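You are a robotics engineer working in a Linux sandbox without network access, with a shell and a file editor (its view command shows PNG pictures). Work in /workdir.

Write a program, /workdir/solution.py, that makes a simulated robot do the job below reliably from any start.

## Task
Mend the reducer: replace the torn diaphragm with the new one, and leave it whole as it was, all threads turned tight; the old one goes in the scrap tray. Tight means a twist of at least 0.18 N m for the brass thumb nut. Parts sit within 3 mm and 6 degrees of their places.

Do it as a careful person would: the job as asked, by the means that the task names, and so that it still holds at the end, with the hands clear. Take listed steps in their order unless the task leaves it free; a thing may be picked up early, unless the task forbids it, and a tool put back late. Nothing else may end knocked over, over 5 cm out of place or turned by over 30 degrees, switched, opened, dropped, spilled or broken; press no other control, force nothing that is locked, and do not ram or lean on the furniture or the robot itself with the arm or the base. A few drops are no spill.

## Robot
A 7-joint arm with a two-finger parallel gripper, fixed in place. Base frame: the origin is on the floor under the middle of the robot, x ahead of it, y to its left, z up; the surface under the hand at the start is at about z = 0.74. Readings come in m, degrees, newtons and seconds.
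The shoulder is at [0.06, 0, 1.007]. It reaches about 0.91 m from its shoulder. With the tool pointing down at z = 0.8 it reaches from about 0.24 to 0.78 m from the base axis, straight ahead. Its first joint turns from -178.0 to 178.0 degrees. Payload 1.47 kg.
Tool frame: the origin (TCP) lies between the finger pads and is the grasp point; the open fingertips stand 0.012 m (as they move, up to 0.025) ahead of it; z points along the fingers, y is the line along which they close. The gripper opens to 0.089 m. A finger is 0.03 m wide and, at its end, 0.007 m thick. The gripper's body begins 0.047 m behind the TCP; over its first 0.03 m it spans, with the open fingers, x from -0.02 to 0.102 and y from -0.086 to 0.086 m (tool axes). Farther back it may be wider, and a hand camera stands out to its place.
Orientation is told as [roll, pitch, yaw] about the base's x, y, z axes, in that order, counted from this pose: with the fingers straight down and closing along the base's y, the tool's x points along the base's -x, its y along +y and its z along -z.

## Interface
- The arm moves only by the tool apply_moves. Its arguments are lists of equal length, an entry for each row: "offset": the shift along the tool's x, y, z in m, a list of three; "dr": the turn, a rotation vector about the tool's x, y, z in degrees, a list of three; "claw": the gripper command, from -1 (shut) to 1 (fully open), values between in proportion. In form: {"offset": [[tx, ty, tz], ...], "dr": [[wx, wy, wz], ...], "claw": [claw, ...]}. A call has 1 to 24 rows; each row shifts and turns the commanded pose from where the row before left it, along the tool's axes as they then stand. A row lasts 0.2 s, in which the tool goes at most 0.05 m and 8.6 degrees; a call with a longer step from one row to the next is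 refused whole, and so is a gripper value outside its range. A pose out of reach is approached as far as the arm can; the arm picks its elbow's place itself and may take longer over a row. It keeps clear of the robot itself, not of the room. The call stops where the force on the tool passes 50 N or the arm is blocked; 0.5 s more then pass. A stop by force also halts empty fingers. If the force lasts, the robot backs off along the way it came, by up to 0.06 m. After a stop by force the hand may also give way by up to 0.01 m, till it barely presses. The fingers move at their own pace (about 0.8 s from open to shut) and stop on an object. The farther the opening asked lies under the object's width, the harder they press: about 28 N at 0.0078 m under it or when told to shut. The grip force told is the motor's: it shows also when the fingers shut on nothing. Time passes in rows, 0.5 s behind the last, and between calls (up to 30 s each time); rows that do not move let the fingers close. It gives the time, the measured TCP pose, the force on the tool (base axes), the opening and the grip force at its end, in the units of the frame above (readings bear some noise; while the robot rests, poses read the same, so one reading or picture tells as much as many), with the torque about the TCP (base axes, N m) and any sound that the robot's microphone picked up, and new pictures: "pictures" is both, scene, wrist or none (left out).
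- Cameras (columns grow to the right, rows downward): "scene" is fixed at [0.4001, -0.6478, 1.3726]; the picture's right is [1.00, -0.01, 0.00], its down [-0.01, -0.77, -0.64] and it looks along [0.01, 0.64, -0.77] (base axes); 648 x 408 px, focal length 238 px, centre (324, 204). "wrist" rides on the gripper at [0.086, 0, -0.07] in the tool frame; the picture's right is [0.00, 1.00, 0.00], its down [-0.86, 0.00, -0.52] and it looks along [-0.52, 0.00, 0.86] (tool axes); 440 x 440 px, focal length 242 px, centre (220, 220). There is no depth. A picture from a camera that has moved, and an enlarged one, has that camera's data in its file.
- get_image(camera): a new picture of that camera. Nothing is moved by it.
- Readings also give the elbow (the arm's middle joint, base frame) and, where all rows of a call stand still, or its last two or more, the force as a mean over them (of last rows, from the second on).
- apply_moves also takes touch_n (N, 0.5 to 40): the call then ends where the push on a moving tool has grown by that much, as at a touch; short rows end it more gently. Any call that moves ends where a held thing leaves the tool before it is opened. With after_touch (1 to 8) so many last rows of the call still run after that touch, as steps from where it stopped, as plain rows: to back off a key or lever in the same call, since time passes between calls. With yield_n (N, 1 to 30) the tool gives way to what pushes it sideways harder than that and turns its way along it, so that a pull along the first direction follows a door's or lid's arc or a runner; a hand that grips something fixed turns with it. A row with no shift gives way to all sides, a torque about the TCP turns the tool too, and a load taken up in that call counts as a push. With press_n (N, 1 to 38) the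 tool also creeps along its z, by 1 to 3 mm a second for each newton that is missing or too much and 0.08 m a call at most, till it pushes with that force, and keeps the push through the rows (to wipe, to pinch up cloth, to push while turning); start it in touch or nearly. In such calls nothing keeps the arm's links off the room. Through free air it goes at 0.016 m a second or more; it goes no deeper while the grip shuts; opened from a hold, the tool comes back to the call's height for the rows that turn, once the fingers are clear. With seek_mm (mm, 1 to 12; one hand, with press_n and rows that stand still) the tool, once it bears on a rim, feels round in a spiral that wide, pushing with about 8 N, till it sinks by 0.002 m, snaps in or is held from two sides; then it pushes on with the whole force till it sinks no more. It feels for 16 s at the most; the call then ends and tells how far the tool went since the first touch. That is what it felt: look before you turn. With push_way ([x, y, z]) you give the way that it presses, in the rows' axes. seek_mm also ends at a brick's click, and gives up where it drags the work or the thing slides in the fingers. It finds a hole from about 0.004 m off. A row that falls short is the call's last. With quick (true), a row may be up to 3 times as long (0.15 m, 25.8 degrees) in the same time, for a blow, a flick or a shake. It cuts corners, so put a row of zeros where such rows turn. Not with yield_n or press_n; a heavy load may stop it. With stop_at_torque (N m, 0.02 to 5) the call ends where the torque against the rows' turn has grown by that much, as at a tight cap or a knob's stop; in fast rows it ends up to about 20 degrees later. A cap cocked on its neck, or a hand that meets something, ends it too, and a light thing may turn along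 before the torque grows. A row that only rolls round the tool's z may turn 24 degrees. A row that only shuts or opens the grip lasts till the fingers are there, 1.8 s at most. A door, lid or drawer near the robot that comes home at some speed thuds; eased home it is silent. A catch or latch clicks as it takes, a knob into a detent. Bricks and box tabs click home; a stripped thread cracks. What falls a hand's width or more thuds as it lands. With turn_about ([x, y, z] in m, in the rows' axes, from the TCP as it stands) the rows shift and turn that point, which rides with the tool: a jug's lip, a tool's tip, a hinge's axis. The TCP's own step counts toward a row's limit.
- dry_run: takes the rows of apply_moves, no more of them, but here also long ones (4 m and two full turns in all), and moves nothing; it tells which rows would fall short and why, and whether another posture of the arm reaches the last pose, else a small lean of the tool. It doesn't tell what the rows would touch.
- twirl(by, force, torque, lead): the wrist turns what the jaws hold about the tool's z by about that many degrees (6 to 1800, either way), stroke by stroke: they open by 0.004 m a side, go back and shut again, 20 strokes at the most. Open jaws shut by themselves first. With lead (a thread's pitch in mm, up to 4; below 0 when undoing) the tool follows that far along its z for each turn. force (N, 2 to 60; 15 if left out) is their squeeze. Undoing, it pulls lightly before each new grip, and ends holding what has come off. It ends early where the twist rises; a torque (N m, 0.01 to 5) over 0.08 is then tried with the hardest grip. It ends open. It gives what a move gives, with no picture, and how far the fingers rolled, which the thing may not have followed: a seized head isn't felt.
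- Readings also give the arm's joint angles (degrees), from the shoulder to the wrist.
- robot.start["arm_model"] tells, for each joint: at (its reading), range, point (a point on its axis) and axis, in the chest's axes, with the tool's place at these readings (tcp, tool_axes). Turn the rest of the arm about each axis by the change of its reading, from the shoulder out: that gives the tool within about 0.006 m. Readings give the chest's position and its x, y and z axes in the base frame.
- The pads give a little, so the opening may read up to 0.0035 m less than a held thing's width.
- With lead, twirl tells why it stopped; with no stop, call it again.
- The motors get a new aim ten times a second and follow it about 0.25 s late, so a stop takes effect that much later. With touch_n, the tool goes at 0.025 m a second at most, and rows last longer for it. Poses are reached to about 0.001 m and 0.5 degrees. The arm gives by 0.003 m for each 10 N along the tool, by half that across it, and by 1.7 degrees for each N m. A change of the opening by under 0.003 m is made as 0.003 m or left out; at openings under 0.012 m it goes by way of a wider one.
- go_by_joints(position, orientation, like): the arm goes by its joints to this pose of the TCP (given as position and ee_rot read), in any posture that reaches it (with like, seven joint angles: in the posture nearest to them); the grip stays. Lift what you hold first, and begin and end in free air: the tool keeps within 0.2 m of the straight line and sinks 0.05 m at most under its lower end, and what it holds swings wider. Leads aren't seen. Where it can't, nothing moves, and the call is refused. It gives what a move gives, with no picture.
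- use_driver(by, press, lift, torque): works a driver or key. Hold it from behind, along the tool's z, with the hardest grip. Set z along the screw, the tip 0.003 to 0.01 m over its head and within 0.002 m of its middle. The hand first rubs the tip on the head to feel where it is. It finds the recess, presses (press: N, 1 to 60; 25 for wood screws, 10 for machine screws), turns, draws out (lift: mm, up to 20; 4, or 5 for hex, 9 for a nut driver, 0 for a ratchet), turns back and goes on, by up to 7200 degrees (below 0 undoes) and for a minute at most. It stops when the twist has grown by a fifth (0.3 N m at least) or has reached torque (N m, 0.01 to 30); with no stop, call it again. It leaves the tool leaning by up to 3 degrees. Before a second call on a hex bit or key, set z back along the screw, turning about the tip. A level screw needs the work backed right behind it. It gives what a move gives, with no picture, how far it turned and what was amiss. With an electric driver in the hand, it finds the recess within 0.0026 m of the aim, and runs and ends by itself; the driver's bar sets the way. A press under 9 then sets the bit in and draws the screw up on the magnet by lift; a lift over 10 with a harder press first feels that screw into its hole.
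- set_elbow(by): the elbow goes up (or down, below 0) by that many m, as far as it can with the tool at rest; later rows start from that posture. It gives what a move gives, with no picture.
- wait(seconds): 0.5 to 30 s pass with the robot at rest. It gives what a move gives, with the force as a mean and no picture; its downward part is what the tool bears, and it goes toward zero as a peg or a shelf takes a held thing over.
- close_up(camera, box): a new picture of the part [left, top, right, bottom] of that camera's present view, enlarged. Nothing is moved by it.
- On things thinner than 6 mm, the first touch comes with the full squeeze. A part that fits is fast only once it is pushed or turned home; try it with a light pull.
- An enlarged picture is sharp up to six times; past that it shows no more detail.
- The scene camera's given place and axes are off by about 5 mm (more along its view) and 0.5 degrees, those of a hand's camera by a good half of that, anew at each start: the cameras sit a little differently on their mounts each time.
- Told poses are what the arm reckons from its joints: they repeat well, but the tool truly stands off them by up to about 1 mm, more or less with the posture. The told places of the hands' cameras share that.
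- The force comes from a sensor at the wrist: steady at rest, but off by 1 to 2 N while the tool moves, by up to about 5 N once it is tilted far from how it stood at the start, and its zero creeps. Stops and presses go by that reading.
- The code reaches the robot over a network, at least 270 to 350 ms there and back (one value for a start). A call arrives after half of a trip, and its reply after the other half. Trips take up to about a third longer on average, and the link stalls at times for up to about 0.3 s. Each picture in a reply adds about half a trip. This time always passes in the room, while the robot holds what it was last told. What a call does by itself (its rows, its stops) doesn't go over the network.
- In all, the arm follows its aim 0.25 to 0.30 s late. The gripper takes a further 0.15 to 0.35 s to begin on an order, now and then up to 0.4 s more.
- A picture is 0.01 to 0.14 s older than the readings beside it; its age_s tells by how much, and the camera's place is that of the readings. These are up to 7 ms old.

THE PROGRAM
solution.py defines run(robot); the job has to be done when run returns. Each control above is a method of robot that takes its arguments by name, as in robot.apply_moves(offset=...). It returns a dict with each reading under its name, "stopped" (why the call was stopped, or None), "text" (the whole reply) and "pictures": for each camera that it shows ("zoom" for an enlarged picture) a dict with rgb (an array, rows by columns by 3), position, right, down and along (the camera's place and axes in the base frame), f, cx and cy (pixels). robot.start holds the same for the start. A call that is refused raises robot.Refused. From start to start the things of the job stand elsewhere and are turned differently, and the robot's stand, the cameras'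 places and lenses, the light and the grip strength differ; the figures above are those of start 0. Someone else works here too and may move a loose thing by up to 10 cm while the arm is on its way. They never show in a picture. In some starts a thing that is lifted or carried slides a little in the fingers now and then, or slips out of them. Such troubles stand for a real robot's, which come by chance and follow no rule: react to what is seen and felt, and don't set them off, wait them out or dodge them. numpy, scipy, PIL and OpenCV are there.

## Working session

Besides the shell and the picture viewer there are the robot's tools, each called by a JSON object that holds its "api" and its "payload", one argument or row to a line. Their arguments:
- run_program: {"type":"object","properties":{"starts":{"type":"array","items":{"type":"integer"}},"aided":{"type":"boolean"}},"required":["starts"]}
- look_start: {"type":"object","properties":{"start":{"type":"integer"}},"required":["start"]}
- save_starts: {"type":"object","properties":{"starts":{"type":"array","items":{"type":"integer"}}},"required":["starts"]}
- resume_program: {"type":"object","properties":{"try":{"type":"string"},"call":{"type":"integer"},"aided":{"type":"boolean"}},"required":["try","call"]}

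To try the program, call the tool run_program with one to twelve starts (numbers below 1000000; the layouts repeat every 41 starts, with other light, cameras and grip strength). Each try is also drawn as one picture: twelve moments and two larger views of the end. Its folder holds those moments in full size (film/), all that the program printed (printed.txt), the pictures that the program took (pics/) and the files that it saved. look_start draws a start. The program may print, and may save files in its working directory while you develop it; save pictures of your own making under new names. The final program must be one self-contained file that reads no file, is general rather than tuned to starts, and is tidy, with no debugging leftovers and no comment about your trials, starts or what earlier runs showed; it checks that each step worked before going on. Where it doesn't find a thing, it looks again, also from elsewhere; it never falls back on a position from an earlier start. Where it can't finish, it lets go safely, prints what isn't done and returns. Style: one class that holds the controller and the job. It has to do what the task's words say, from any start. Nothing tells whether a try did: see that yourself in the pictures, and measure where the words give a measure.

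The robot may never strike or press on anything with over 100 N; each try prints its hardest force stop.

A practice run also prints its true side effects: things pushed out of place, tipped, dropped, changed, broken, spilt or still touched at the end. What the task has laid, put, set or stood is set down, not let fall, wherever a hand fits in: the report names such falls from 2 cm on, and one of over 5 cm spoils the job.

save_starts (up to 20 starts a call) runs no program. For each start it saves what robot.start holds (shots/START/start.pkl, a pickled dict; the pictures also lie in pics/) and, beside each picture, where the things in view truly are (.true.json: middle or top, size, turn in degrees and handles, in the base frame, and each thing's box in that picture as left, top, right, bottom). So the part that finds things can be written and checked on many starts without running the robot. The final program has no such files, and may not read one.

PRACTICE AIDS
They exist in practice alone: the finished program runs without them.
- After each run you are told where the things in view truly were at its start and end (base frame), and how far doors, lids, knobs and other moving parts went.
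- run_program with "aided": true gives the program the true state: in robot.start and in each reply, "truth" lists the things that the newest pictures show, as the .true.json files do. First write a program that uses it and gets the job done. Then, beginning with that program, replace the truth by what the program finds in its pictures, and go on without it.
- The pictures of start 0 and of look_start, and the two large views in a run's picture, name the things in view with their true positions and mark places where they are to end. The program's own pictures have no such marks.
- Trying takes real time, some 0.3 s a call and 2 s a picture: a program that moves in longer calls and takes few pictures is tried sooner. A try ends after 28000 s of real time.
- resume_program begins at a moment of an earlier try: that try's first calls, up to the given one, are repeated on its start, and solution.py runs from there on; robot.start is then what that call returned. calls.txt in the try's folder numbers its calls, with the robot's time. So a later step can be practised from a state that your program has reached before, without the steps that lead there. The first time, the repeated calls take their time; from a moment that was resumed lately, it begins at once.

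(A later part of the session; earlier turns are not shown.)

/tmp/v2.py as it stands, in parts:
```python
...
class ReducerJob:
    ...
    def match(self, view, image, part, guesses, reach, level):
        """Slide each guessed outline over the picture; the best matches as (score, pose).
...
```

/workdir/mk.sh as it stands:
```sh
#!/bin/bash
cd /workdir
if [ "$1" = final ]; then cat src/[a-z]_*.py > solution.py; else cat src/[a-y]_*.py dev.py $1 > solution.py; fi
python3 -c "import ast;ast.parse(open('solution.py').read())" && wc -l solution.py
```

View /workdir/pics/ins.png

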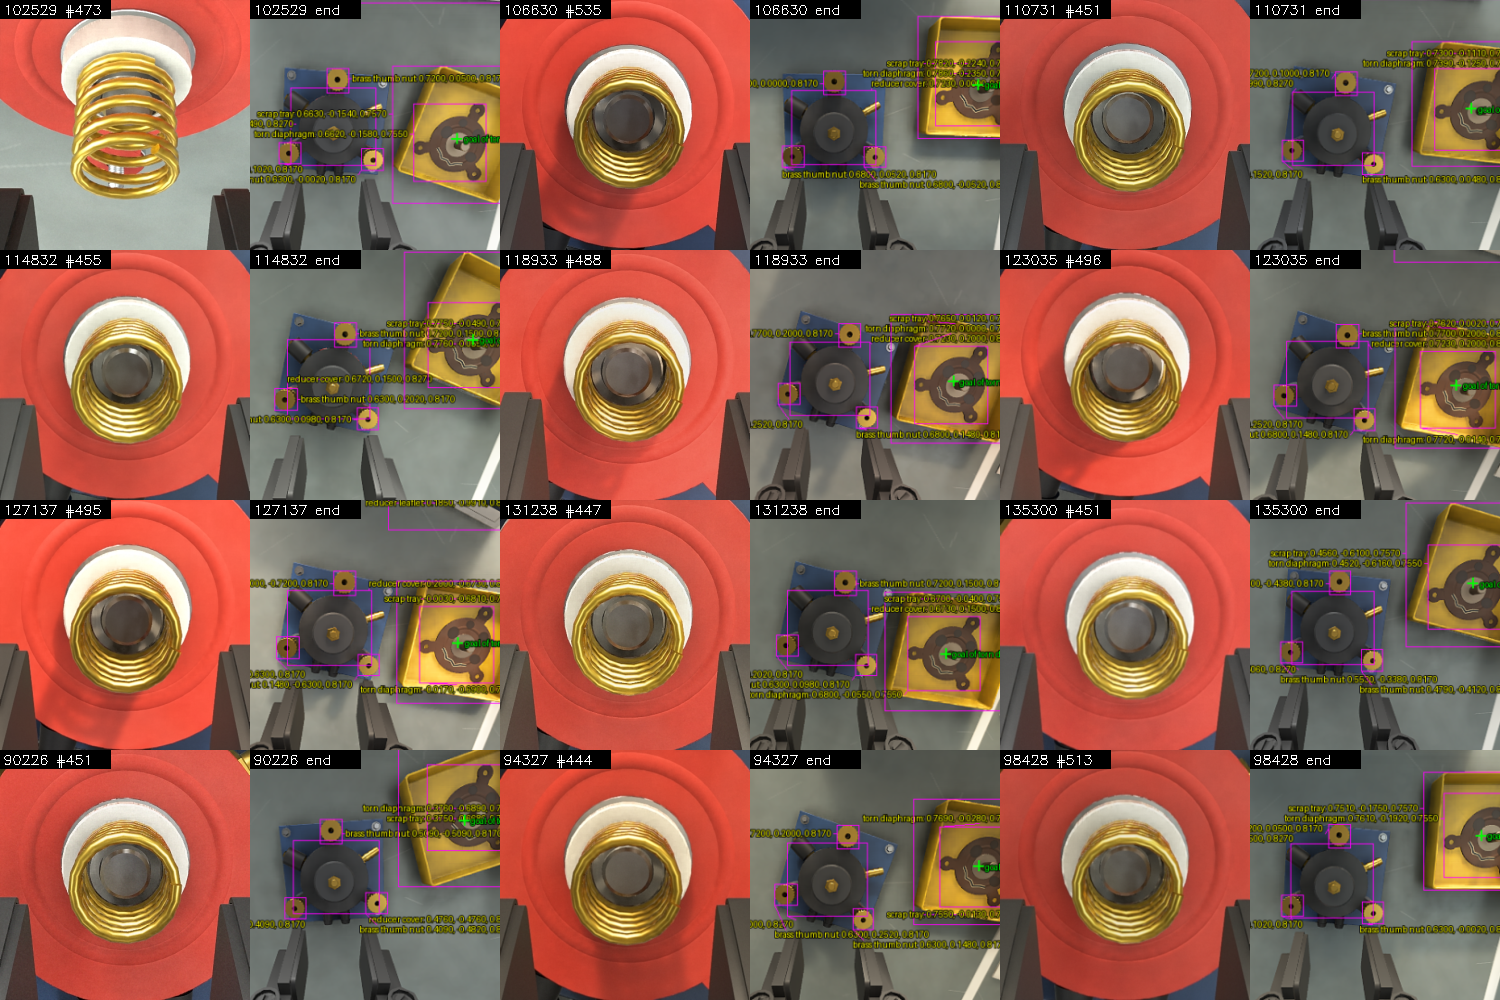

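```bash
cd /workdir && for s in 131238 135300 110731; do echo == $s; awk '{print $4}' runs/047_start$s/calls.txt | sort | uniq -c | tr '\n' ' '; echo; awk 'NF>4' runs/047_start$s/calls.txt | head -40; done; cat dev.py | head -120
```

```text
== 131238
    588 apply_moves      78 close_up      14 get_image       1 go_by_joints       2 wait 
== 135300
    587 apply_moves      76 close_up      12 get_image       1 go_by_joints       2 wait 
== 110731
    570 apply_moves      76 close_up      13 get_image       1 go_by_joints       2 wait 


import pickle, sys, time, traceback
TN={'nut':'brass thumb nut','cover':'reducer cover','spring':'reducer spring','seat':'spring seat','seat with spring':'spring seat'}
class Spy:
    def __init__(s,robot,log): s.r=robot; s.log=log; s.start=robot.start; s.Refused=robot.Refused; s.n=0; s.truth=None; s.t=0
    def __getattr__(s,name):
        def call(**k):
            o=getattr(s.r,name)(**k); s.n+=1
            if o.get('truth') is not None: s.truth=o['truth']
            if 'position' in o:
                s.last=o
                s.t=o['t']; f=sys._getframe(1); st=[]
                while f and len(st)<2:
                    if f.f_code.co_name not in('follow','move','set_opening'): st.append(f.f_code.co_name)
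                    f=f.f_back
                ex={a:b for a,b in o.items() if not a.startswith(('joints allow','stopped in')) and a not in('mean force','t','position','ee_rot','ft_force','moment','width','grip_force','joint angles','stopped','text','pictures','truth','elbow','chest position','chest axes','arm_model')}
                s.log('  M%d t%.0f %s p%s r%s F%s Mz%.2f w%.4f g%.0f j%s %s %s'%(s.n,o['t'],'<'.join(st),o['position'],o['ee_rot'],o['ft_force'],o['moment'][2],o['width'],o['grip_force'],[int(o['joint angles'][i]) for i in (2,3,4,6)],'STOP '+o['stopped'][:60] if o['stopped'] else '','EXTRA '+str(ex)[:200] if ex else ''))
            return o
        return call
def r1(v,k=1000): return np.round(np.array(v,float)*k,1).tolist()
class Dev(ReducerJob):
    def __init__(s,robot):
        s.f=open('log.txt','w',buffering=1); s.k=0
        super().__init__(Spy(robot,s.log))
    def log(s,*a): print(*a,file=s.f)
    def true(s,part,pose):
        name=TN.get(part.kind) or ('diaphragm' if part.colour=='red' else 'torn diaphragm')
        ts=[t for t in s.robot.truth or [] if t['name']==name]
        if not ts: return ''
        best=None
        for t in ts:
            for k in (0,120,240):
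                c=s.apply(pose@s.pose(turn=UP*k),[.0128 if part.shape.period else 0,0,.0075 if 'seat' in part.kind else part.shape.height/2]); d=c-t['centre']
                if best is None or np.linalg.norm(d)<np.linalg.norm(best[0]): best=(d,t,k)
        d,t,k=best
        return 'ERR %s'%r1(s.pose(turn=-UP*s.heading(s.tool))[:3,:3]@d)+(' yaw %.1f'%s.wrap(s.bearing(pose[:3,0])+k-t['yaw']-90) if part.shape.period else '')+' ttilt %s z%s'%(t['tilt'],t['foot_top_z'])
    def fit(s,views,part,guesses,reach,slack,frame=None):
        t0=time.process_time(); pose,share=super().fit(views,part,guesses,reach,slack,frame); s.k+=1
        if pose is None: return pose,share
        who=sys._getframe(1).f_code.co_name
        txt='F%d %s %s sh %.2f p%s tilt %.1f %s cpu%.1f'%(s.k,who,part.kind,share,r1(pose[:3,3]),s.tilt(pose),s.true(part,pose),time.process_time()-t0)
        if frame is not None and s.held:
            a=np.linalg.inv(s.tool)@pose; b=UP*part.shape.band
            txt+=' band %s d %s rot %s'%(r1(s.apply(a,b)),r1(s.apply(a,b)-s.apply(s.in_hand,b)),r1(Rotation.align_vectors((a[:3,:3]@s.in_hand[:3,:3].T).T,np.eye(3))[0].as_rotvec(degrees=True),1))
        s.log(txt)
        if who!='calibrate' or s.k%3==0:
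            vs=[{**vars(v),'rgb':cv2.imencode('.png',np.clip(v.rgb*.8+.5,0,255).astype(np.uint8))[1],'load':v.load and (vars(v.load[0]),v.load[1])} for v in views]
            pickle.dump(dict(views=vs,kind=part.kind,colour=getattr(part,'colour','brass'),guesses=guesses,reach=reach,slack=slack,frame=frame,pose=pose,share=share,truth=s.robot.truth,who=who,in_hand=s.in_hand,base=s.base),open('F%03d.pkl'%s.k,'wb'))
        return pose,share
    def is_taken(s,part,pose):
        r=super().is_taken(part,pose)
        if r: s.log('TAKEN',part.name)
        return r
    def has_colour(s,view,part,pose):
        r=super().has_colour(view,part,pose)
        if not r: s.log('NOCOLOUR',part.name)
        return r
    def lose_load(s):
        part=s.held; s.note(s.robot.wait(seconds=2)); s.robot.get_image(camera='scene'); p=s.tool@s.in_hand
        s.log('SLIP c%d'%s.robot.n,part.name,'at',r1(s.apply(np.linalg.inv(s.base),p[:3,3])),s.true(part,p),'w',s.opening); super().lose_load()
    def tighten(s,nut):
        def yaw():
            t=[t for t in s.robot.get_image(camera='wrist').get('truth') or [] if t['name']=='brass thumb nut' and s.gap(t['centre'],nut.home[:3,3])<.01]
            return t[0]['yaw'] if t else None
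        super().tighten(nut); s.log('YAW',nut.name,yaw(),'lean',s.stroke_room(nut)[0])
    def calibrate(s):
        r=super().calibrate(); s.log('CAL',r,r1(s.mount[:3]),r1(s.mount[3:6],57.3),r1(s.mount[6],100),'base',r1(s.base[:3,3]),'r %.3f'%s.gap(s.base[:3,3],s.shoulder)); return r
    def attempt(s,method,arguments,**k):
        s.log('STEP',method.__name__,arguments.name,'call',s.robot.n,'t',s.robot.t)
        def m(*a):
            try: return method(*a)
            except Trouble as e: s.log('SETBACK',e,'call',s.robot.n); raise
        return super().attempt(m,arguments,**k)
def run(robot):
    j=Dev(robot)
    try: j.run()
    except Exception: j.log(traceback.format_exc()); print(traceback.format_exc()[-900:])
    j.log('END t',j.robot.t)
```

```bash
cd /workdir && sed -n 1440,1735p solution.py
```

```text
        """Slide the held part down its pins to its home.

        Gripped rubber is too squashed for that: it is let go on the tips of the pins and slides down by itself.
        """
        part, home = self.held, self.facing(self.held.home)
        self.carry(self.tool_for(home, part.lead + 0.012))
        self.check_grip()
        if not self.reaches(self.tool_for(home, part.lead + 0.012), SPARE_REACH):
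            raise Setback(f"the {part.name} has swung in the fingers")
        self.move(self.tool_for(home, self.height_over(home) - 0.002))
        self.move(self.tool_for(home, part.lead + 0.006), 0.004, touch_n=5)
        for shift in FEELERS[:1 if part.grip_opening else None]:
            self.check_grip()
            self.move(self.tool_for(home @ self.pose(shift), part.lead + 0.002), 0.002, rest=True)
            left = self.lower(home)
            if left < 0.004 or part.grip_opening:
                self.release()
                return
            self.move(self.raised(self.tool, max(part.lead - left, 0) + 0.007), 0.002)
        raise Setback(f"the {part.name} does not go into its place")

    # ---------------------------------------------------------------- the threads

    def stroke_room(self, nut):
        """How far the hand must lean to reach a nut's stud, and how far it can then turn to either side."""
        top, outward = self.raised(nut.home, 0.06), self.outward(nut.home[:3, 3])
        if self.reaches(self.grasp_pose(nut, top, outward, 0)):
            return 0, MOST_TURN
        poses = [(top, 0), (nut.home, -60), (nut.home, 60)]
        for lean in range(4, 30):
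            if all(self.reaches(self.grasp_pose(nut, pose, outward + turn, lean - 2)) for pose, turn in poses):
                return lean, 60
        raise Trouble(f"the stud of the {nut.name} is out of reach")

    def swing(self, centre, angle, rise=0.0, pace=22.5, rest=False, **options):
        """Turn the hand about the upright through centre, anticlockwise from above, rising as it goes."""
        if self.tilt(self.tool) > 179 and self.gap(centre, self.tool[:3, 3]) < 0.001:
            count = int(np.ceil(abs(angle) / pace))
            path = [self.tool @ self.pose(-UP * rise * share, -UP * angle * share)
                    for share in np.arange(1, count + 1) / count]
        else:
            count = int(np.ceil(abs(angle) / min(pace, 8.0)))
            path = [self.pose(centre + UP * rise * share, UP * angle * share) @ self.pose(-centre) @ self.tool
                    for share in np.arange(1, count + 1) / count]
        return self.follow(path + path[-1:] * 3 * rest, **options)

    def turn_nut(self, angle, extra_rise=0.0, **options):
        """Turn the held nut along its thread. Tells whether it went all the way."""
        centre = (self.tool @ self.in_hand)[:3, 3]
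        return self.swing(centre, angle, PITCH * angle / 360 + extra_rise, **options)

    def wind(self, nut, rise, turn, lean):
        """Put the open fingers round a nut on its stud, the hand turned this far from outward."""
        if self.held:
            self.release(NUT_PLAY)
        nut.pose = self.raised(nut.home, rise)
        heading = self.outward(nut.home[:3, 3]) + turn
        if abs(heading - self.heading(self.tool)) > 2:
            self.swing(nut.home[:3, 3] if lean else self.tool[:3, 3], heading - self.heading(self.tool))
        grasp = self.grasp_pose(nut, nut.pose, self.heading(self.tool), lean)
        if np.abs(self.apply(grasp - self.tool, [UP * 0.02, -UP * 0.03])).max() > 0.0008:
            self.move(grasp)

    def straddle(self, nut, rise, lean):
        """Bring the open fingers down round a nut on its stud."""
        grasp = self.grasp_pose(nut, self.raised(nut.home, rise), self.outward(nut.home[:3, 3]), lean)
        if self.gap(grasp[:3, 3], self.tool[:3, 3]) > 0.003 or abs(self.heading(grasp) - self.heading(self.tool)) > 5:
            self.travel(self.raised(grasp, 0.025))
        self.set_opening(nut.shape.width + 0.006)
        self.reach_down(nut, grasp)

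    def comes_off(self, rest):
        """Pull lightly on the held nut, rest being the force without a pull. Tells whether it came."""
        clear = self.tool[2, 3] + 0.005
        for _ in range(8):
            if rest[2] - self.force[2] > 2.5:
                break
            if self.tool[2, 3] > clear:
                return True
            self.move(self.raised(self.easing(rest) @ self.tool, 0.002), 0.001, rest=True)
        return False

    def unscrew(self, nut):
        """Turn a nut off its stud, stroke by stroke, and keep it in the hand."""
        lean, half = self.stroke_room(nut)
        rise = max(0.0, nut.pose[2, 3] - nut.home[2, 3])
        self.straddle(nut, rise, lean)
        loosening = 40
        while rise < 0.012:
            self.wind(nut, min(rise, 0.007), -half, lean)
            rest = self.force
            self.grip(nut)
            if loosening:
                self.turn_nut(loosening, pace=4)
            self.turn_nut(2 * half - loosening, 0.002, rest=True)
            rise, loosening = rise + PITCH * half / 180, 0
            if self.comes_off(rest):
                return
        self.release()
        raise Trouble(f"the {nut.name} does not come off")

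    def start_thread(self, nut):
        """Set the held nut on its stud and turn it till a light pull shows that the thread has caught."""
        _, half = self.stroke_room(nut)
        stud = self.raised(nut.home, STUD_HEIGHT - NUT_HEIGHT)
        self.carry(self.tool_for(self.facing(stud), 0.014))
        for shift in FEELERS:
            self.check_grip()
            start = self.facing(self.pose(shift) @ stud)
            stroke = [self.tool_for(start @ self.pose(turn=UP * half * share)) for share in (1, 0.5, 0, -0.5, -1)]
            if not all(self.reaches(tool, SPARE_REACH) and self.lean(tool) > -8 for tool in stroke):
                raise Setback(f"the {nut.name} has swung in the fingers")
            self.move(self.raised(stroke[0], 0.007))
            self.move(self.raised(stroke[0], 0.002), 0.002, rest=True)
            rest = self.force
            self.lower(self.raised(stud, -0.002))
            self.turn_nut(-2 * half, -0.0003, pace=12, stop_at_torque=SNUG_TORQUE)
            if not self.comes_off(rest):
                return
            self.move(self.raised(stroke[2], 0.007))
        raise Setback(f"the thread of the {nut.name} does not catch")

    def run_down(self, nut, rise):
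        """Turn a nut down its stud till it is snug."""
        lean, half = self.stroke_room(nut)
        while rise > -0.004:
            self.wind(nut, max(rise, 0.0), half, lean)
            self.grip(nut)
            if not self.turn_nut(-2 * half, pace=22.5 if rise > 0.002 else 11.5, stop_at_torque=SNUG_TORQUE):
                self.release(NUT_PLAY)
                return
            rise -= PITCH * half / 180
        self.release(NUT_PLAY)
        raise Setback(f"the {nut.name} turns without getting tight")

    def twist(self, nut):
        """The torque on the hand about a nut's stud, anticlockwise from above."""
        return (self.moment + np.cross(self.tool[:3, 3] - nut.home[:3, 3], self.force))[2]

    def tighten(self, nut):
        """Turn a snug nut on, a little at a time, till the wrist feels the full torque.

        The torque trembles while the nut turns, so it is taken as the mean of the last few readings.
        """
        lean, _ = self.stroke_room(nut)
        self.straddle(nut, 0.0, lean)
        self.wind(nut, 0.0, 45, lean)
        rest, readings, highest = self.twist(nut), [], 0.0
        self.grip(nut)
        while highest < AIMED_TORQUE and len(readings) < 40:
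            self.turn_nut(-2, pace=1)
            readings.append(self.twist(nut) - rest)
            highest = max(highest, sum(readings[-4:]) / 4)
        self.release(NUT_PLAY)
        if highest < TIGHT_TORQUE:
            self.run_down(nut, 0.0)
            raise Setback(f"the {nut.name} does not get tight")
        print(f"The {nut.name} is tightened to {highest:.2f} N m.")

    # ---------------------------------------------------------------- the job

    def on_stud(self, part):
        return part.kind == "nut" and self.gap(part.pose[:3, 3], part.home[:3, 3]) < 0.002 and self.tilt(part.pose) < 5

    def least_lean(self, part):
        """The lean to grip a part with, so that the hand reaches where it is to go."""
        if part is self.scrap:
            return self.lean(self.choose_grasp(part, self.tray, 0))
        return self.stroke_room(part)[0] if part.kind == "nut" else 0

    def take(self, part, grasp):
        if self.on_stud(part):
            self.unscrew(part)
        else:
            self.pick(part, grasp)

    def find(self, part):
        self.locate(part)
        part.place = self.pose(np.append(part.pose[:2, 3], self.bench))

    def remove(self, part):
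        """Take a part off the reducer, until it is seen on its place on the bench or in the tray."""
        self.choose_place(part)
        for _ in range(6):
            grasp = self.locate(part, self.least_lean(part))
            if self.sits_at(part, part.place, 0.04):
                return
            self.take(part, grasp)
            self.park()
            if part is self.scrap:
                self.choose_place(part)
        raise Trouble(f"the {part.name} does not stay where it is put")

    def refit(self, part):
        """Put a part on the reducer, until it is seen sitting in its home."""
        if part.under and not part.shape.period:
            part.home = self.pose(np.append(part.under.pose[:2, 3] - part.home[:2, 3], 0)) @ part.home
        for _ in range(8):
            fell = part.astray
            grasp = self.locate(part, self.least_lean(part))
            if self.sits_at(part, part.home, 0.003 if part.kind == "spring" else 0.0022):
                return
            askew = part.under and (fell or self.gap(part.pose[:3, 3], self.base[:3, 3]) < 0.1)
            awkward = self.tilt(part.pose) > 5 or abs(self.lean(grasp) - self.least_lean(part)) > 11
            if askew or awkward and not part.shape.period and not self.on_stud(part):
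                self.remove(part)
                if askew:
                    self.refit(part.under)
                continue
            self.take(part, grasp)
            if part.kind == "nut":
                self.start_thread(part)
                self.run_down(part, 0.005)
            else:
                self.insert()
        raise Trouble(f"the {part.name} does not sit in its place")

    def remove_spring(self, spring):
        """The spring goes with its seat, unless it has fallen off."""
        if "spring" not in spring.under.kind:
            if spring.pose is None:
                spring.pose, spring.astray = spring.under.pose, True
            self.remove(spring)

    def refit_spring(self, spring):
        if spring.pose is None:
            spring.pose = spring.home
        self.refit(spring)

    def steps(self):
        """The job as a list of (what is to be done, method, part)."""
        nuts = [self.add_part(f"{which} thumb nut", "nut", "brass", (x, y, NUT_HEIGHT))
                for which, (x, y) in zip(("far", "left", "right"), STUDS)]
        old = self.add_part("torn diaphragm", "diaphragm", "brown", UP * FLANGE_HEIGHT)
        new = self.add_part("new diaphragm", "diaphragm", "red", UP * FLANGE_HEIGHT, 0.014)
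        seat = self.add_part("spring seat", "seat with spring", "white", UP * (FLANGE_HEIGHT + 0.003), 0.019, new)
        spring = self.add_part("spring", "spring", "brass", UP * (FLANGE_HEIGHT + 0.012), 0.01, seat)
        cover = self.add_part("cover", "cover", "black", UP * COVER_HEIGHT, 0.04, spring)
        self.scrap, new.grip_opening = old, SOFT_GRIP
        new.pose = spring.pose = None
        cover.place = self.free_place(cover)
        return [("find", self.find, new),
                *[("take off", self.remove, part) for part in (*nuts, cover, seat)],
                ("take off", self.remove_spring, spring),
                ("scrap", self.remove, old),
                ("fit", self.refit, new),
                ("fit", self.refit, seat),
                ("fit", self.refit_spring, spring),
                ("fit", self.refit, cover),
                *[("screw on", self.refit, nut) for nut in nuts],
                *[("tighten", self.tighten, nut) for nut in nuts]]

    def attempt(self, method, part, tries=10):
        """Do a step. After a setback, put down what the hand holds and begin the step again."""
        for left in reversed(range(tries)):
            try:
                if self.held:
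                    self.put_aside()
                method(part)
                return
            except Setback as setback:
                if not left:
                    raise
                print(f"Trying again: {setback}.")

    def withdraw(self):
        """Leave the hand empty and clear of everything."""
        with suppress(Trouble, self.robot.Refused):
            if self.held:
                self.put_aside()
        with suppress(Trouble, self.robot.Refused):
            if self.held:
                self.move(self.raised(self.tool, -self.height_over(self.base)), 0.004, touch_n=4)
                self.release()
        with suppress(Trouble, self.robot.Refused):
            self.travel(self.vantage(self.base[:3, 3], 0.34))

    def run(self):
        steps = None
        try:
            self.find_reducer()
            self.survey_bench()
            steps = self.steps()
            while steps:
                self.attempt(*steps[0][1:])
                del steps[0]
            print("The diaphragm is replaced and the reducer is whole and tight.")
        except (Trouble, self.robot.Refused) as trouble:
            undone = [f"{verb} the {part.name}" for verb, _, part in steps or []]
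            print(f"Stopped: {trouble}. Not done: {', '.join(undone) or 'the whole job'}.")
        if self.base is not None:
            self.withdraw()


def run(robot):
    ReducerJob(robot).run()
```

```bash
cd /workdir && ./mk.sh && grep -l "STOP.*force" runs/04[3-6]*/log.txt 2>/dev/null; grep -h "STOP" runs/046*/log.txt | sed 's/.*STOP//' | sed 's/[0-9.]\+/N/g' | cut -c1-50 | sort | uniq -c; grep -n "def grip" -A32 src/*.py | head -90
```

```text
1810 solution.py
runs/046_start20501/log.txt
runs/046_start61516/log.txt
runs/046_start65617/log.txt
runs/046_start69718/log.txt
runs/046_start73821/log.txt
runs/046_start77922/log.txt
runs/046_start82024/log.txt
runs/046_start86125/log.txt
     52  stopped in row N: the force on the tool changed b
      6  stopped in row N: the held thing left the tool; t
     24  stopped in row N: the torque grew by the amount a
src/k_handle.py:9:    def grip_point(self, part, pose, tool):
src/k_handle.py-10-        """The point of a part's axis that comes midway between the pads."""
src/k_handle.py-11-        return self.middle(part, pose) if self.by_ends(tool, pose) else self.apply(pose, UP * part.shape.band)
src/k_handle.py-12-
src/k_handle.py-13-    def grasp_pose(self, part, pose, heading, lean):
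src/k_handle.py-14-        """The tool pose that has the pads on the band of a part in this pose."""
src/k_handle.py-15-        shape, angle = part.shape, np.radians(lean)
src/k_handle.py-16-        band = self.grip_point(part, pose, self.hand(pose[:3, 3], heading))
src/k_handle.py-17-        tool = self.hand(band, heading, lean)
src/k_handle.py-18-        if self.tilt(pose) < TOPPLED:
src/k_handle.py-19-            tool = self.turned(tool, band, self.turn_between(UP, pose[:3, 2]))
src/k_handle.py-20-            depth, overlap = shape.band - shape.tips, 0.0
src/k_handle.py-21-        else:
src/k_handle.py-22-            depth, overlap = min(band[2] - self.lowest(part, pose) - 0.002, 0.015), 0.0015
src/k_handle.py-23-        slope = abs(np.sin(angle)) + 1e-9
src/k_handle.py-24-        aside = np.clip(PAD_HALF_WIDTH - (depth - overlap) / slope, 0, 0.01)  # Leaning pads reach deepest at a corner.
src/k_handle.py-25-        back = TIP_AHEAD + ((PAD_HALF_WIDTH - aside) * slope - depth) / np.cos(angle)
src/k_handle.py-26-        return tool @ self.pose((np.copysign(aside, lean), 0, -back))
src/k_handle.py-27-
src/k_handle.py-28-    def choose_grasp(self, part, pose, lean):
src/k_handle.py-29-        """The best grasp of a part in this pose, leaning so much or more.
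src/k_handle.py-30-
src/k_handle.py-31-        A part that has fallen over is best gripped leaning away from its top, so that it can be turned
src/k_handle.py-32-        far. Where things are in the way, the hand may lean otherwise, grip with the edge of its pads,
src/k_handle.py-33-        or take a lying nut by its ends.
src/k_handle.py-34-        """
src/k_handle.py-35-        headings, options = self.outward(pose[:3, 3]) + np.arange(-90, 91, 15), []
src/k_handle.py-36-        if self.tilt(pose) > TOPPLED:
src/k_handle.py-37-            lean, on_side = 0, self.tilt(pose) < 180 - TOPPLED
src/k_handle.py-38-            if on_side:
src/k_handle.py-39-                any_side = part.kind == "nut" and abs(self.tilt(pose) - 90) < 20
src/k_handle.py-40-                headings = self.bearing(pose[:3, 2]) + np.arange(0, 360, 90 if any_side else 180)
src/k_handle.py-41-            options = [(more / 5 - 6, heading, LEAST_LEAN + more)
--
src/k_handle.py:90:    def grip(self, part):
src/k_handle.py-91-        """Shut the fingers on a part, which centres it between them and squares it with the pads."""
src/k_handle.py-92-        self.set_opening(part.grip_opening)
src/k_handle.py-93-        if not -0.0058 < self.opening - part.shape.width < 0.002:
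src/k_handle.py-94-            self.set_opening(max(self.opening, part.shape.width) + FINGER_PLAY)
src/k_handle.py-95-            part.astray = True
src/k_handle.py-96-            part.blocked.append(self.tool)
src/k_handle.py-97-            raise Setback(f"the fingers missed the {part.name}")
src/k_handle.py-98-        in_hand = np.linalg.inv(self.tool) @ part.pose
src/k_handle.py-99-        band, axis = self.grip_point(part, in_hand, self.pose()), in_hand[:3, 2]
src/k_handle.py-100-        kept = (0, 1, 0) if self.by_ends(self.tool, part.pose) else (1, 0, 1)
src/k_handle.py-101-        squared = self.turned(in_hand, band, self.turn_between(axis, axis * kept))
src/k_handle.py-102-        self.in_hand = self.pose((0, -band[1], 0)) @ squared
src/k_handle.py-103-        self.held, part.blocked = part, []
src/k_handle.py-104-
src/k_handle.py-105-    def release(self, play=FINGER_PLAY):
src/k_handle.py-106-        part, self.held = self.held, None
src/k_handle.py-107-        part.pose = self.tool @ self.in_hand
src/k_handle.py-108-        self.set_opening(part.shape.width + play)
src/k_handle.py-109-
src/k_handle.py-110-    def easing(self, rest):
src/k_handle.py-111-        """The shift that gives way to a sideways push on the hand, rest being the force without it."""
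src/k_handle.py-112-        push = (self.force - rest) * (1, 1, 0)
src/k_handle.py-113-        return self.pose(np.clip(push * SIDE_GIVE, -0.001, 0.001) * (np.linalg.norm(push) > 0.8))
src/k_handle.py-114-
src/k_handle.py-115-    def reach_down(self, part, grasp):
src/k_handle.py-116-        """Lower the open fingers round a part, giving up if they meet anything short of its band."""
src/k_handle.py-117-        if not self.move(grasp, 0.004, touch_n=4):
src/k_handle.py-118-            short = self.tool[2, 3] - grasp[2, 3]
src/k_handle.py-119-            self.move(self.raised(self.tool, 0.001))
src/k_handle.py-120-            if short > max(0.002, part.shape.band - part.shape.tips - 0.002):
src/k_handle.py-121-                part.blocked.append(grasp)
src/k_handle.py-122-                raise Setback(f"something is in the way of the {part.name}")
```

{"api": "run_program", "payload": {
  "starts": [131238,135300]
}}

```text
start 131238: the program ran to its end; ended at 1709 s after 739 calls; force stops 0; side effects: none; picture: runs/048_start131238/film.png
truly, at the start (base frame, m): diaphragm middle [0.618, 0.323, 0.751], turned 89.0 degrees; reducer cover middle [0.673, 0.15, 0.827], turned -90.0 degrees; brass thumb nut middle [0.72, 0.15, 0.817], turned -90.0 degrees; brass thumb nut middle [0.63, 0.202, 0.817], turned -90.0 degrees; brass thumb nut middle [0.63, 0.098, 0.817], turned -90.0 degrees; torn diaphragm middle [0.673, 0.15, 0.809], turned -90.0 degrees; scrap top [0.67, -0.04, 0.744], turned -85.0 degrees
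truly, at the end (base frame, m): diaphragm middle [0.654, 0.161, 0.809], turned 30.0 degrees; reducer cover middle [0.673, 0.15, 0.827], turned -90.0 degrees; brass thumb nut middle [0.72, 0.15, 0.817], turned 117.0 degrees; brass thumb nut middle [0.63, 0.202, 0.817], turned 98.0 degrees; brass thumb nut middle [0.63, 0.098, 0.817], turned -173.0 degrees; torn diaphragm middle [0.68, -0.055, 0.755], turned -107.0 degrees; scrap top [0.67, -0.04, 0.744], turned -85.0 degrees; scrap tray middle [0.67, -0.04, 0.757], turned -85.0 degrees; reducer leaflet middle [1.027, 0.133, 0.873], turned -86.0 degrees; temperature sensor middle [0.64, 0.534, 0.765], turned -90.0 degrees
Trying again: the right thumb nut slipped out of the fingers.
The far thumb nut is tightened to 0.29 N m.
The left thumb nut is tightened to 0.31 N m.
The right thumb nut is tightened to 0.28 N m.
The diaphragm is replaced and the reducer is whole and tight.

start 135300: the program ran to its end; ended at 1534 s after 662 calls; force stops 0; side effects: none; picture: runs/048_start135300/film.png
truly, at the start (base frame, m): diaphragm middle [0.589, -0.194, 0.751], turned -73.0 degrees; reducer cover middle [0.546, -0.405, 0.827], turned -135.0 degrees; brass thumb nut middle [0.58, -0.438, 0.817], turned -135.0 degrees; brass thumb nut middle [0.553, -0.338, 0.817], turned -135.0 degrees; brass thumb nut middle [0.479, -0.412, 0.817], turned -135.0 degrees; torn diaphragm middle [0.546, -0.405, 0.809], turned -135.0 degrees; scrap top [0.456, -0.61, 0.744], turned -144.0 degrees
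truly, at the end (base frame, m): diaphragm middle [0.547, -0.406, 0.809], turned -135.0 degrees; reducer cover middle [0.547, -0.406, 0.827], turned -135.0 degrees; brass thumb nut middle [0.58, -0.438, 0.817], turned 62.0 degrees; brass thumb nut middle [0.553, -0.338, 0.817], turned 75.0 degrees; brass thumb nut middle [0.479, -0.412, 0.817], turned 64.0 degrees; torn diaphragm middle [0.452, -0.616, 0.755], turned -153.0 degrees; scrap top [0.456, -0.61, 0.744], turned -144.0 degrees; scrap tray middle [0.456, -0.61, 0.757], turned -144.0 degrees; reducer leaflet middle [0.761, -0.669, 0.873], turned -123.0 degrees; temperature sensor middle [0.795, -0.11, 0.765], turned -135.0 degrees
The far thumb nut is tightened to 0.31 N m.
The left thumb nut is tightened to 0.30 N m.
The right thumb nut is tightened to 0.31 N m.
The diaphragm is replaced and the reducer is whole and tight.
```

```bash
cd /workdir && cat > dt.py <<'E'
import sys,difflib
def load(r):
    L=[l.split() for l in open(f'runs/{r}/calls.txt')]
    t=[float(l[1]) for l in L]
    return [(int(l[0]),l[3],round(b-a,1)) for l,a,b in zip(L,[0]+t,t)]
for r in sys.argv[1:]:
    print('==',r); out=[]
    for n,k,d in load(r):
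        out.append(f'{d}' if k=='apply_moves' else f'[{n}{k[0]}]')
    print(' '.join(out))
E
python3 dt.py 047_start135300 048_start135300 047_start131238
echo; python3 - <<'E'
import re,glob,numpy as np,collections
best=collections.defaultdict(list)
for f in glob.glob('/workdir/runs/04[68]*/log.txt'):
    for l in open(f):
        m=re.match(r'\s+M(\d+) t\d+ (\S+) .* F\[([^\]]*)\]',l)
        if m:
            F=np.array(eval(m[3])); best[m[2]].append((round(float(np.linalg.norm(F)),1),F.tolist(),f.split('/')[-2][9:],m[1]))
for k,v in sorted(best.items(),key=lambda kv:-max(kv[1])[0])[:12]: print(k,sorted(v)[-3:])
E
```

```text
== 047_start135300
[1g] 2.1 [3g] [4c] 1.4 [6c] 1.9 [8c] 2.8 [10c] 2.9 [12c] 4.1 [14c] 4.3 [16c] 3.1 [18c] 2.8 [20g] 3.0 [22g] 2.8 [24g] 3.8 [26g] [27c] 4.4 [29c] 1.9 [31c] 5.8 4.5 2.3 2.8 [36g] 2.5 [38c] 2.4 1.7 [41c] 2.0 2.5 2.3 1.8 1.3 3.7 2.3 3.0 1.1 1.9 3.9 2.1 2.8 3.3 1.0 1.6 3.9 1.5 3.5 1.0 1.7 3.8 2.1 2.8 3.3 1.0 1.5 3.9 2.1 2.5 3.6 1.1 1.6 3.9 1.6 3.2 1.1 1.5 5.6 3.4 2.3 3.5 1.1 1.9 3.9 2.1 2.1 2.1 12.7 5.8 1.3 [93c] 2.2 2.3 1.5 2.4 1.7 [99c] 2.4 4.6 [102c] 2.7 2.0 [105g] 2.8 [107c] 2.9 2.1 [110c] 2.0 3.0 1.6 1.3 1.2 2.0 1.6 2.2 2.3 1.5 2.8 3.7 1.9 3.5 1.1 1.6 3.9 2.3 3.3 1.1 1.4 4.0 2.0 3.5 1.1 1.4 3.9 1.9 3.4 1.1 1.7 5.7 3.4 2.7 3.4 1.0 1.4 3.9 1.8 3.5 1.2 1.6 3.8 2.3 3.3 1.1 1.7 3.8 2.1 2.1 2.0 12.4 4.1 1.0 [165c] 2.0 2.5 1.4 2.5 2.0 [171c] 2.3 4.7 [174c] 2.7 2.7 [177g] 2.4 [179c] 2.8 2.1 [182c] 1.9 2.1 1.7 1.2 1.3 2.1 1.6 2.3 2.1 1.0 1.5 2.8 3.7 1.9 3.5 1.1 1.6 3.8 2.2 3.5 1.1 1.5 3.8 2.1 2.0 3.5 1.0 1.4 4.0 2.0 2.3 3.3 1.1 1.6 3.9 2.0 2.3 3.3 1.0 1.7 3.9 1.9 3.4 1.1 1.7 3.8 2.1 2.3 3.6 1.0 1.4 3.9 2.0 2.1 2.0 13.8 1.1 [240c] 2.3 2.3 1.5 2.5 1.5 [246c] 2.3 4.7 [249c] 2.7 1.7 [252g] 2.2 [254c] 3.6 [256c] 4.4 2.0 1.2 2.5 [261w] 2.4 [263w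] 2.5 2.5 1.9 12.5 1.0 [269c] 2.5 2.3 1.4 2.5 1.4 [275c] 3.5 3.1 [278c] 2.3 1.9 [281g] 3.3 [283c] 2.3 1.4 [286c] 3.9 2.9 1.3 2.5 2.4 2.5 2.4 1.3 14.3 1.9 1.1 [298c] 2.6 2.3 1.2 3.5 1.5 [304c] 2.6 4.1 [307c] 2.6 2.6 [310g] 2.9 [312c] 4.3 2.1 [315c] 3.2 1.4 1.2 2.5 2.4 2.5 2.5 1.2 11.5 2.1 [326c] 3.8 2.8 1.4 2.6 1.6 [332g] 2.7 [334c] 4.4 4.4 [337c] 2.7 3.5 [340c] 4.6 4.5 [343c] 3.3 1.4 12.7 1.1 [348c] 3.3 1.0 [351c] 4.1 2.2 2.1 1.9 1.6 2.3 [358c] 4.4 2.1 [361c] 1.7 2.8 [364c] 2.5 4.1 [367c] 4.2 2.2 14.4 1.9 1.0 [373c] 1.7 1.2 [376c] 2.5 2.3 2.3 2.3 2.3 2.2 2.3 2.0 2.1 1.9 1.9 2.0 [389c] 2.3 1.4 [392c] 1.6 2.1 [395c] 2.4 1.4 [398c] 1.8 3.1 [401c] 3.4 3.2 [404c] 4.0 2.1 13.2 1.8 [409c] 2.3 1.2 [412c] 3.3 2.3 2.3 2.3 2.4 2.3 2.2 2.2 2.3 2.3 2.2 2.3 2.2 2.3 2.3 1.7 1.7 [430c] 3.8 [432c] 3.0 [434c] 2.6 4.8 [437c] 2.7 1.7 15.1 2.6 1.0 [443c] 5.0 2.0 2.3 2.0 2.0 5.7 2.9 2.1 2.0 2.1 2.1 1.8 5.7 2.8 1.3 1.6 3.3 1.5 3.5 1.1 1.6 3.3 1.4 3.6 1.1 1.5 4.0 1.5 3.4 1.6 3.4 1.4 3.7 1.4 3.7 2.1 3.4 1.1 1.7 6.4 2.2 3.7 1.7 2.3 2.0 1.6 2.8 [491c] 2.3 1.7 [494c] 1.7 2.5 [497c] 2.7 5.0 [500c] 2.6 1.5 15.2 2.1 1.3 [506c] 4.8 2.3 2.0 2.1 2.1 5.6 2.9 2.1 2.0 2.1 2.1 1.9 5.6 2.9 1.1 1.6 3.3 1.5 3.5 1.5 3.8 1.4 3.3 1.0 1.6 4.1 1.4 3.5 1.0 1.5 3.3 1.5 3.2 1.1 1.6 3.7 1.5 3.7 1.6 6.1 1.5 3.4 1.5 2.1 1.5 1.7 2.8 [554c] 1.9 2.2 [557c] 1.9 2.3 [560c] 2.4 4.6 [563c] 2.7 1.6 15.1 1.9 [568c] 4.9 2.0 2.3 2.1 2.0 5.7 2.9 2.1 2.1 2.0 2.1 1.9 5.6 2.9 1.0 1.7 4.4 1.5 3.6 1.1 1.6 3.3 1.5 3.6 1.5 3.2 1.4 3.7 1.1 1.4 3.7 2.0 3.2 1.7 3.4 1.5 3.2 1.7 5.6 1.9 3.3 1.4 2.2 1.8 1.7 2.8 [615c] 2.2 2.1 [618c] 1.9 1.4 1.8 1.2 1.4 2.1 1.6 2.3 1.2 1.6 1.2 1.3 1.2 1.2 1.3 1.3 1.3 1.4 1.2 1.3 1.2 1.3 1.5 1.6 1.9 2.0 1.1 2.2 1.6 1.1 1.6 1.3 1.3 1.3 1.3 1.2 1.3 1.3 1.2 1.3 1.4 1.8 1.9 2.1 1.0 2.3 1.2 1.4 1.3 1.3 1.3 1.3 1.3 1.3 1.2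 1.3 1.3 1.4 1.7 1.8
== 048_start135300
[1g] 2.2 [3g] [4c] 1.5 [6c] 2.0 [8c] 2.9 [10c] 2.9 [12c] 4.3 [14c] 4.1 [16c] 3.1 [18c] 2.6 [20g] 2.9 [22g] 3.7 [24g] 4.6 [26g] [27c] 4.7 [29c] 2.6 [31c] 5.9 4.5 2.1 2.9 [36g] 3.3 [38c] 3.0 1.9 [41c] 2.0 2.5 2.0 1.8 2.9 3.6 2.3 3.5 1.0 1.9 3.8 2.1 2.9 3.2 1.1 1.8 3.8 1.9 3.9 1.0 1.6 3.9 2.4 3.2 1.1 1.5 3.9 1.4 3.4 1.0 1.7 4.0 1.8 3.5 1.5 3.8 1.4 3.5 1.0 1.9 3.9 2.1 2.1 2.1 12.6 4.6 1.4 [89c] 2.0 2.7 1.4 2.6 2.0 [95c] 2.3 4.8 [98c] 2.8 2.0 [101g] 2.5 [103c] 2.9 2.1 [106c] 1.9 2.8 1.8 1.2 1.2 2.1 1.5 2.3 2.3 1.8 2.9 3.7 2.1 2.1 3.5 1.0 1.5 3.9 2.5 3.4 1.1 1.7 3.9 2.4 3.4 1.1 1.4 3.9 2.6 3.4 1.0 1.6 3.9 1.9 3.5 1.1 1.4 3.9 1.8 3.5 1.0 1.5 3.9 2.4 3.5 1.1 1.7 3.9 2.2 2.0 2.2 12.1 4.1 1.1 [161c] 1.9 2.6 1.5 2.4 1.5 [167c] 2.6 4.7 [170c] 2.8 2.6 [173g] 2.3 [175c] 2.0 1.7 [178c] 1.6 1.3 1.9 1.6 2.3 2.2 1.5 2.8 3.7 1.9 3.5 1.2 1.4 3.9 1.4 3.4 1.0 1.7 3.8 1.8 3.5 1.0 1.5 5.6 3.6 2.4 3.4 1.1 1.5 3.8 2.3 3.4 1.1 1.4 3.9 2.0 1.9 3.4 1.0 1.7 3.9 2.0 1.9 3.2 1.2 1.6 3.9 2.1 2.1 2.1 13.3 1.1 [231c] 2.1 2.7 1.6 2.7 1.2 [237c] 3.3 4.8 [240c] 2.7 1.7 [243g] 2.8 [245c] 3.9 [247c] 4.1 2.2 1.2 2.5 [252w] 2.6 [254w] 2.5 2.4 1.9 12.1 1.1 [260c] 2.6 2.3 1.5 2.5 1.6 [266c] 3.2 3.1 [269c] 2.3 1.9 [272g] 2.4 [274c] 1.8 1.4 [277c] 4.1 2.2 1.4 2.4 2.5 3.2 3.3 1.2 14.4 1.5 1.1 [289c] 2.0 2.6 1.5 2.6 2.1 [295c] 2.2 3.8 [298c] 2.3 2.7 [301g] 2.8 [303c] 3.7 2.1 [306c] 3.1 1.5 1.3 2.6 2.5 2.5 2.4 1.3 11.5 2.0 [317c] 3.5 2.7 1.5 3.3 2.6 [323g] 2.2 [325c] 3.9 4.3 [328c] 2.6 3.4 [331c] 4.1 4.4 [334c] 3.3 1.4 12.5 1.1 [339c] 3.0 1.2 [342c] 3.8 2.3 2.0 1.9 1.6 2.3 [349c] 4.0 2.1 [352c] 1.8 2.7 [355c] 2.4 4.2 [358c] 4.0 2.0 14.3 1.4 1.1 [364c] 1.7 1.1 [367c] 2.7 2.3 2.1 2.3 2.3 2.2 2.1 2.2 2.1 1.9 1.9 1.9 [380c] 2.3 1.4 [383c] 1.6 2.0 [386c] 2.4 1.3 [389c] 1.8 2.4 [392c]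 3.2 3.1 [395c] 4.1 2.0 12.9 1.1 [400c] 2.2 1.2 [403c] 3.2 2.3 2.2 2.3 2.2 2.3 2.3 2.3 2.3 2.3 2.2 2.3 2.3 2.2 1.5 1.8 1.5 [421c] 4.0 [423c] 2.9 [425c] 2.7 4.6 [428c] 3.5 1.5 15.0 2.6 1.2 [434c] 5.1 2.0 2.4 1.8 5.8 2.9 2.0 1.9 5.6 2.9 1.1 1.5 4.0 1.5 3.2 1.0 1.6 3.6 2.1 3.5 1.1 1.6 3.7 1.4 3.4 1.1 1.6 4.5 1.4 3.4 1.2 1.7 3.2 1.4 3.5 1.4 6.4 2.2 3.4 1.7 2.3 1.5 1.6 3.0 [479c] 2.3 1.9 [482c] 1.9 3.2 [485c] 3.6 4.7 [488c] 2.7 1.8 14.9 2.2 1.3 [494c] 5.1 2.0 2.3 2.3 2.1 5.7 2.9 2.0 2.1 2.0 2.6 5.7 2.9 1.1 1.4 3.3 1.5 3.2 1.7 3.3 1.4 3.6 1.0 1.7 4.0 1.7 3.2 1.8 3.6 1.5 3.3 1.1 1.4 4.1 1.5 3.4 1.1 1.5 5.7 1.5 3.4 1.5 2.2 1.5 1.8 2.9 [541c] 2.7 2.0 [544c] 2.1 2.4 1.7 1.2 2.4 [550c] 2.4 4.7 [553c] 2.6 1.7 14.9 1.9 [558c] 4.9 2.1 2.3 2.0 2.1 5.7 2.8 2.1 2.0 2.0 1.9 5.7 2.9 1.0 1.7 4.0 1.8 3.5 1.0 1.5 3.6 2.0 3.5 1.7 3.7 1.4 3.4 1.7 3.6 1.7 3.3 1.7 3.3 2.0 3.4 1.1 1.8 6.0 2.9 1.8 3.3 1.0 1.4 2.3 2.0 1.6 2.9 [606c] 2.0 1.8 [609c] 1.7 1.7 2.0 1.6 2.3 1.3 1.5 1.3 1.3 1.2 1.2 1.3 1.2 1.3 1.3 1.3 1.2 1.5 [628g] 2.0 1.5 2.1 1.1 2.3 1.5 1.8 1.2 1.3 1.3 1.3 1.3 1.3 1.3 1.5 [644g] 1.9 2.0 2.2 1.0 2.3 1.3 1.6 1.4 1.2 1.3 1.3 1.2 1.3 1.3 2.0 [660g] 2.0 1.8
== 047_start131238
[1g] 2.2 [3g] [4c] 1.5 [6c] 1.9 [8c] 2.7 [10c] 3.0 [12c] 4.2 [14c] 4.1 [16c] 3.0 [18c] 2.9 [20g] 3.0 [22g] 2.5 [24g] 4.4 [26g] [27c] 4.0 [29c] 2.6 [31c] 5.2 4.6 3.1 2.1 [36g] 2.6 [38c] 2.3 1.9 [41c] 2.1 2.5 2.2 1.1 1.7 2.8 3.7 1.5 3.5 1.1 1.7 3.9 1.5 3.3 1.0 1.7 5.7 3.5 2.4 3.4 1.1 1.5 3.9 2.1 2.5 3.5 1.1 1.5 4.0 2.3 3.6 1.3 1.6 3.9 2.0 3.3 1.1 1.5 3.9 2.3 3.5 1.1 1.7 3.9 2.0 2.1 2.1 14.3 5.7 1.3 [92c] 2.0 2.8 1.4 2.5 1.5 [98c] 2.5 4.6 [101c] 2.7 2.6 [104g] 2.3 [106c] 2.3 1.9 [109c] 2.1 2.4 2.4 1.5 2.9 3.7 2.1 1.9 3.6 1.1 1.5 4.0 2.8 3.7 1.1 1.7 3.9 2.3 3.4 1.1 1.7 3.9 2.2 2.7 3.4 1.1 1.7 3.9 1.9 3.4 1.1 1.6 3.8 2.4 3.5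 1.1 1.7 3.8 2.4 3.4 1.1 1.5 3.9 2.1 2.1 2.1 12.3 3.5 1.1 [159c] 2.2 2.9 1.5 2.4 2.2 [165c] 2.4 4.8 [168c] 2.7 2.9 [171g] 2.5 [173c] 2.0 1.8 [176c] 2.1 2.5 2.2 1.6 2.9 3.7 2.1 2.7 3.4 1.0 1.6 4.0 1.9 3.2 1.1 1.8 3.9 2.6 3.5 1.2 1.5 3.9 2.6 3.7 1.1 1.7 3.9 2.0 2.4 3.3 1.1 1.7 3.9 1.2 3.5 1.2 1.5 3.8 2.1 2.2 3.5 1.1 1.7 3.9 2.1 2.1 2.1 2.1 13.9 1.3 1.1 [228c] 2.2 2.7 1.2 2.6 2.1 [234c] 2.6 4.7 [237c] 2.8 2.1 [240g] 2.3 [242c] 3.8 [244c] 4.4 2.0 1.3 2.5 [249w] 2.4 [251w] 2.5 2.6 1.9 12.0 1.3 [257c] 2.8 2.5 1.5 2.5 1.5 [263c] 3.5 3.2 [266c] 2.2 2.0 [269g] 2.8 [271g] 3.3 [273c] 3.2 1.2 [276c] 4.6 2.1 1.2 2.5 2.5 2.5 2.5 1.3 14.3 1.7 1.2 [288c] 2.2 2.5 1.5 2.7 2.1 [294c] 1.8 3.8 [297c] 2.4 2.3 [300g] 2.6 [302c] 3.7 2.2 [305c] 3.2 1.7 1.3 2.5 2.5 2.5 2.5 1.3 12.0 2.1 [316c] 3.7 2.9 1.4 2.6 1.7 [322g] 2.2 [324c] 4.0 4.4 [327c] 2.7 3.1 [330c] 3.9 [332g] [333c] 4.1 [335c] 2.6 [337c] 4.9 5.3 2.5 1.6 15.6 1.1 1.1 [345c] 3.3 1.3 [348c] 4.1 2.3 2.2 2.1 2.3 1.7 1.9 [356c] 4.5 2.2 [359c] 2.1 2.7 [362c] 2.3 3.9 [365c] 4.0 2.2 15.0 1.8 1.1 [371c] 1.6 1.4 [374c] 2.7 2.3 2.3 2.3 2.2 2.4 2.3 2.1 1.6 1.9 2.1 [386c] 2.3 1.6 [389c] 1.8 1.8 [392c] 2.6 1.4 [395c] 2.2 3.1 1.4 1.0 2.9 [401c] 3.7 3.2 [404c] 4.1 2.2 13.3 1.0 [409c] 2.3 1.3 [412c] 3.4 2.3 2.3 2.3 2.3 2.2 2.4 2.4 2.3 2.3 2.3 2.4 2.2 2.4 2.0 2.2 2.4 1.7 1.5 [432c] 3.8 [434c] 2.8 [436c] 2.5 4.7 [439c] 2.7 1.5 15.5 2.9 1.0 [445c] 5.0 1.9 2.3 2.1 2.1 5.7 2.9 2.1 2.1 2.1 2.4 5.7 3.0 1.1 1.5 3.7 1.9 3.5 1.1 1.5 3.3 1.9 3.5 1.2 1.7 3.5 2.0 3.3 1.1 1.7 3.7 2.0 3.4 1.1 1.8 4.5 1.5 3.3 1.1 1.4 5.7 1.5 3.3 1.1 1.7 2.1 1.7 1.7 3.1 [495c] 2.6 2.6 [498c] 1.9 2.7 [501c] 2.5 4.7 [504c] 2.8 1.4 15.2 1.1 [509c] 5.0 2.0 2.3 1.9 2.1 2.2 5.6 2.9 2.1 2.1 2.1 2.1 1.9 5.7 3.0 1.0 1.8 3.3 1.5 3.5 1.6 3.7 2.0 3.5 1.1 1.7 3.7 1.5 3.3 1.7 3.7 2.0 3.5 1.1 1.7 4.1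 2.0 3.3 1.1 1.5 6.5 2.1 3.6 1.7 2.1 1.5 1.7 3.1 [558c] 2.3 1.8 [561c] 1.7 2.5 [564c] 2.4 4.7 [567c] 2.8 1.7 14.8 1.4 1.8 [573c] 4.9 2.1 2.3 2.1 2.1 5.6 2.9 2.1 2.1 2.1 2.1 5.9 3.0 1.1 1.6 4.1 1.5 3.3 1.7 3.3 1.8 3.3 1.5 3.3 1.6 3.4 1.7 3.7 2.0 3.6 1.1 1.7 4.1 2.4 3.3 1.1 1.5 5.7 1.9 3.2 1.5 2.2 1.5 1.7 2.9 [619c] 2.3 1.8 [622c] 1.8 1.4 2.1 1.7 2.4 1.5 1.7 1.3 1.3 1.3 1.4 1.3 1.3 1.3 1.4 1.3 1.5 1.7 1.5 2.0 1.1 2.3 1.4 1.7 1.3 1.3 1.3 1.3 1.3 1.3 1.3 1.3 1.3 1.3 1.4 1.2 1.3 1.3 1.3 1.3 1.3 1.4 1.5 1.6 1.6 2.1 1.0 2.3 1.3 1.5 1.3 1.3 1.3 1.3 1.3 1.3 1.3 1.3 1.5 1.7 1.7

swing<turn_nut [(9.8, [-3.4, -2.5, 8.9], '20501', '663'), (9.8, [-3.3, -2.3, 8.9], '20501', '664'), (10.2, [-2.7, 6.6, 7.3], '61516', '740')]
comes_off<unscrew [(8.7, [1.8, -0.3, -8.5], '77922', '213'), (9.3, [0.4, 0.9, -9.2], '131238', '53'), (10.1, [0.7, 0.5, -10.1], '131238', '145')]
lower<start_thread [(9.3, [-4.1, 3.2, 7.7], '135300', '563'), (9.8, [-4.7, 2.6, 8.2], '65617', '557'), (10.1, [-5.6, -2.3, 8.1], '131238', '564')]
comes_off<start_thread [(8.5, [4.9, 1.4, -6.8], '82024', '723'), (8.6, [-1.5, -1.1, -8.4], '20501', '601'), (9.4, [-2.7, 1.1, -8.9], '73821', '519')]
lower<insert [(8.1, [-2.0, 1.3, 7.7], '65617', '427'), (8.2, [-3.4, -1.9, 7.2], '69718', '427'), (8.3, [-3.6, 4.1, 6.3], '65617', '473')]
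pick<take [(5.7, [-0.7, -1.2, -5.5], '86125', '321'), (6.0, [3.6, -3.7, -3.1], '65617', '385'), (6.8, [0.0, -3.3, -5.9], '86125', '320')]
carry<insert [(2.4, [-0.1, 0.8, -2.3], '82024', '511'), (2.4, [0.2, -0.5, -2.3], '77922', '403'), (5.3, [3.4, -3.3, -2.3], '65617', '386')]
grip<run_down [(3.5, [-2.7, 2.2, -0.2], '82024', '598'), (3.8, [-3.1, -2.0, 1.0], '131238', '647'), (4.0, [3.6, 0.3, 1.6], '20501', '677')]
grip<unscrew [(3.5, [2.6, -2.3, -0.1], '86125', '215'), (3.8, [-3.6, 1.1, 0.6], '82024', '244'), (3.8, [-1.3, 3.4, 1.1], '61516', '65')]
feel<pick [(2.9, [-1.0, 2.7, -0.4], '82024', '413'), (3.0, [-0.6, 0.9, 2.8], '65617', '303'), (3.2, [2.7, -1.6, 0.6], '73821', '382')]
travel<straddle [(2.7, [0.7, 2.5, -0.9], '82024', '804'), (2.7, [0.9, 2.4, -0.7], '82024', '787'), (3.1, [0.8, 2.8, -1.0], '82024', '803')]
swing<wind [(2.7, [0.2, 2.5, -1.1], '82024', '755'), (2.7, [0.5, 2.5, -1.0], '82024', '791'), (3.0, [0.9, 2.4, -1.5], '82024', '736')]
```

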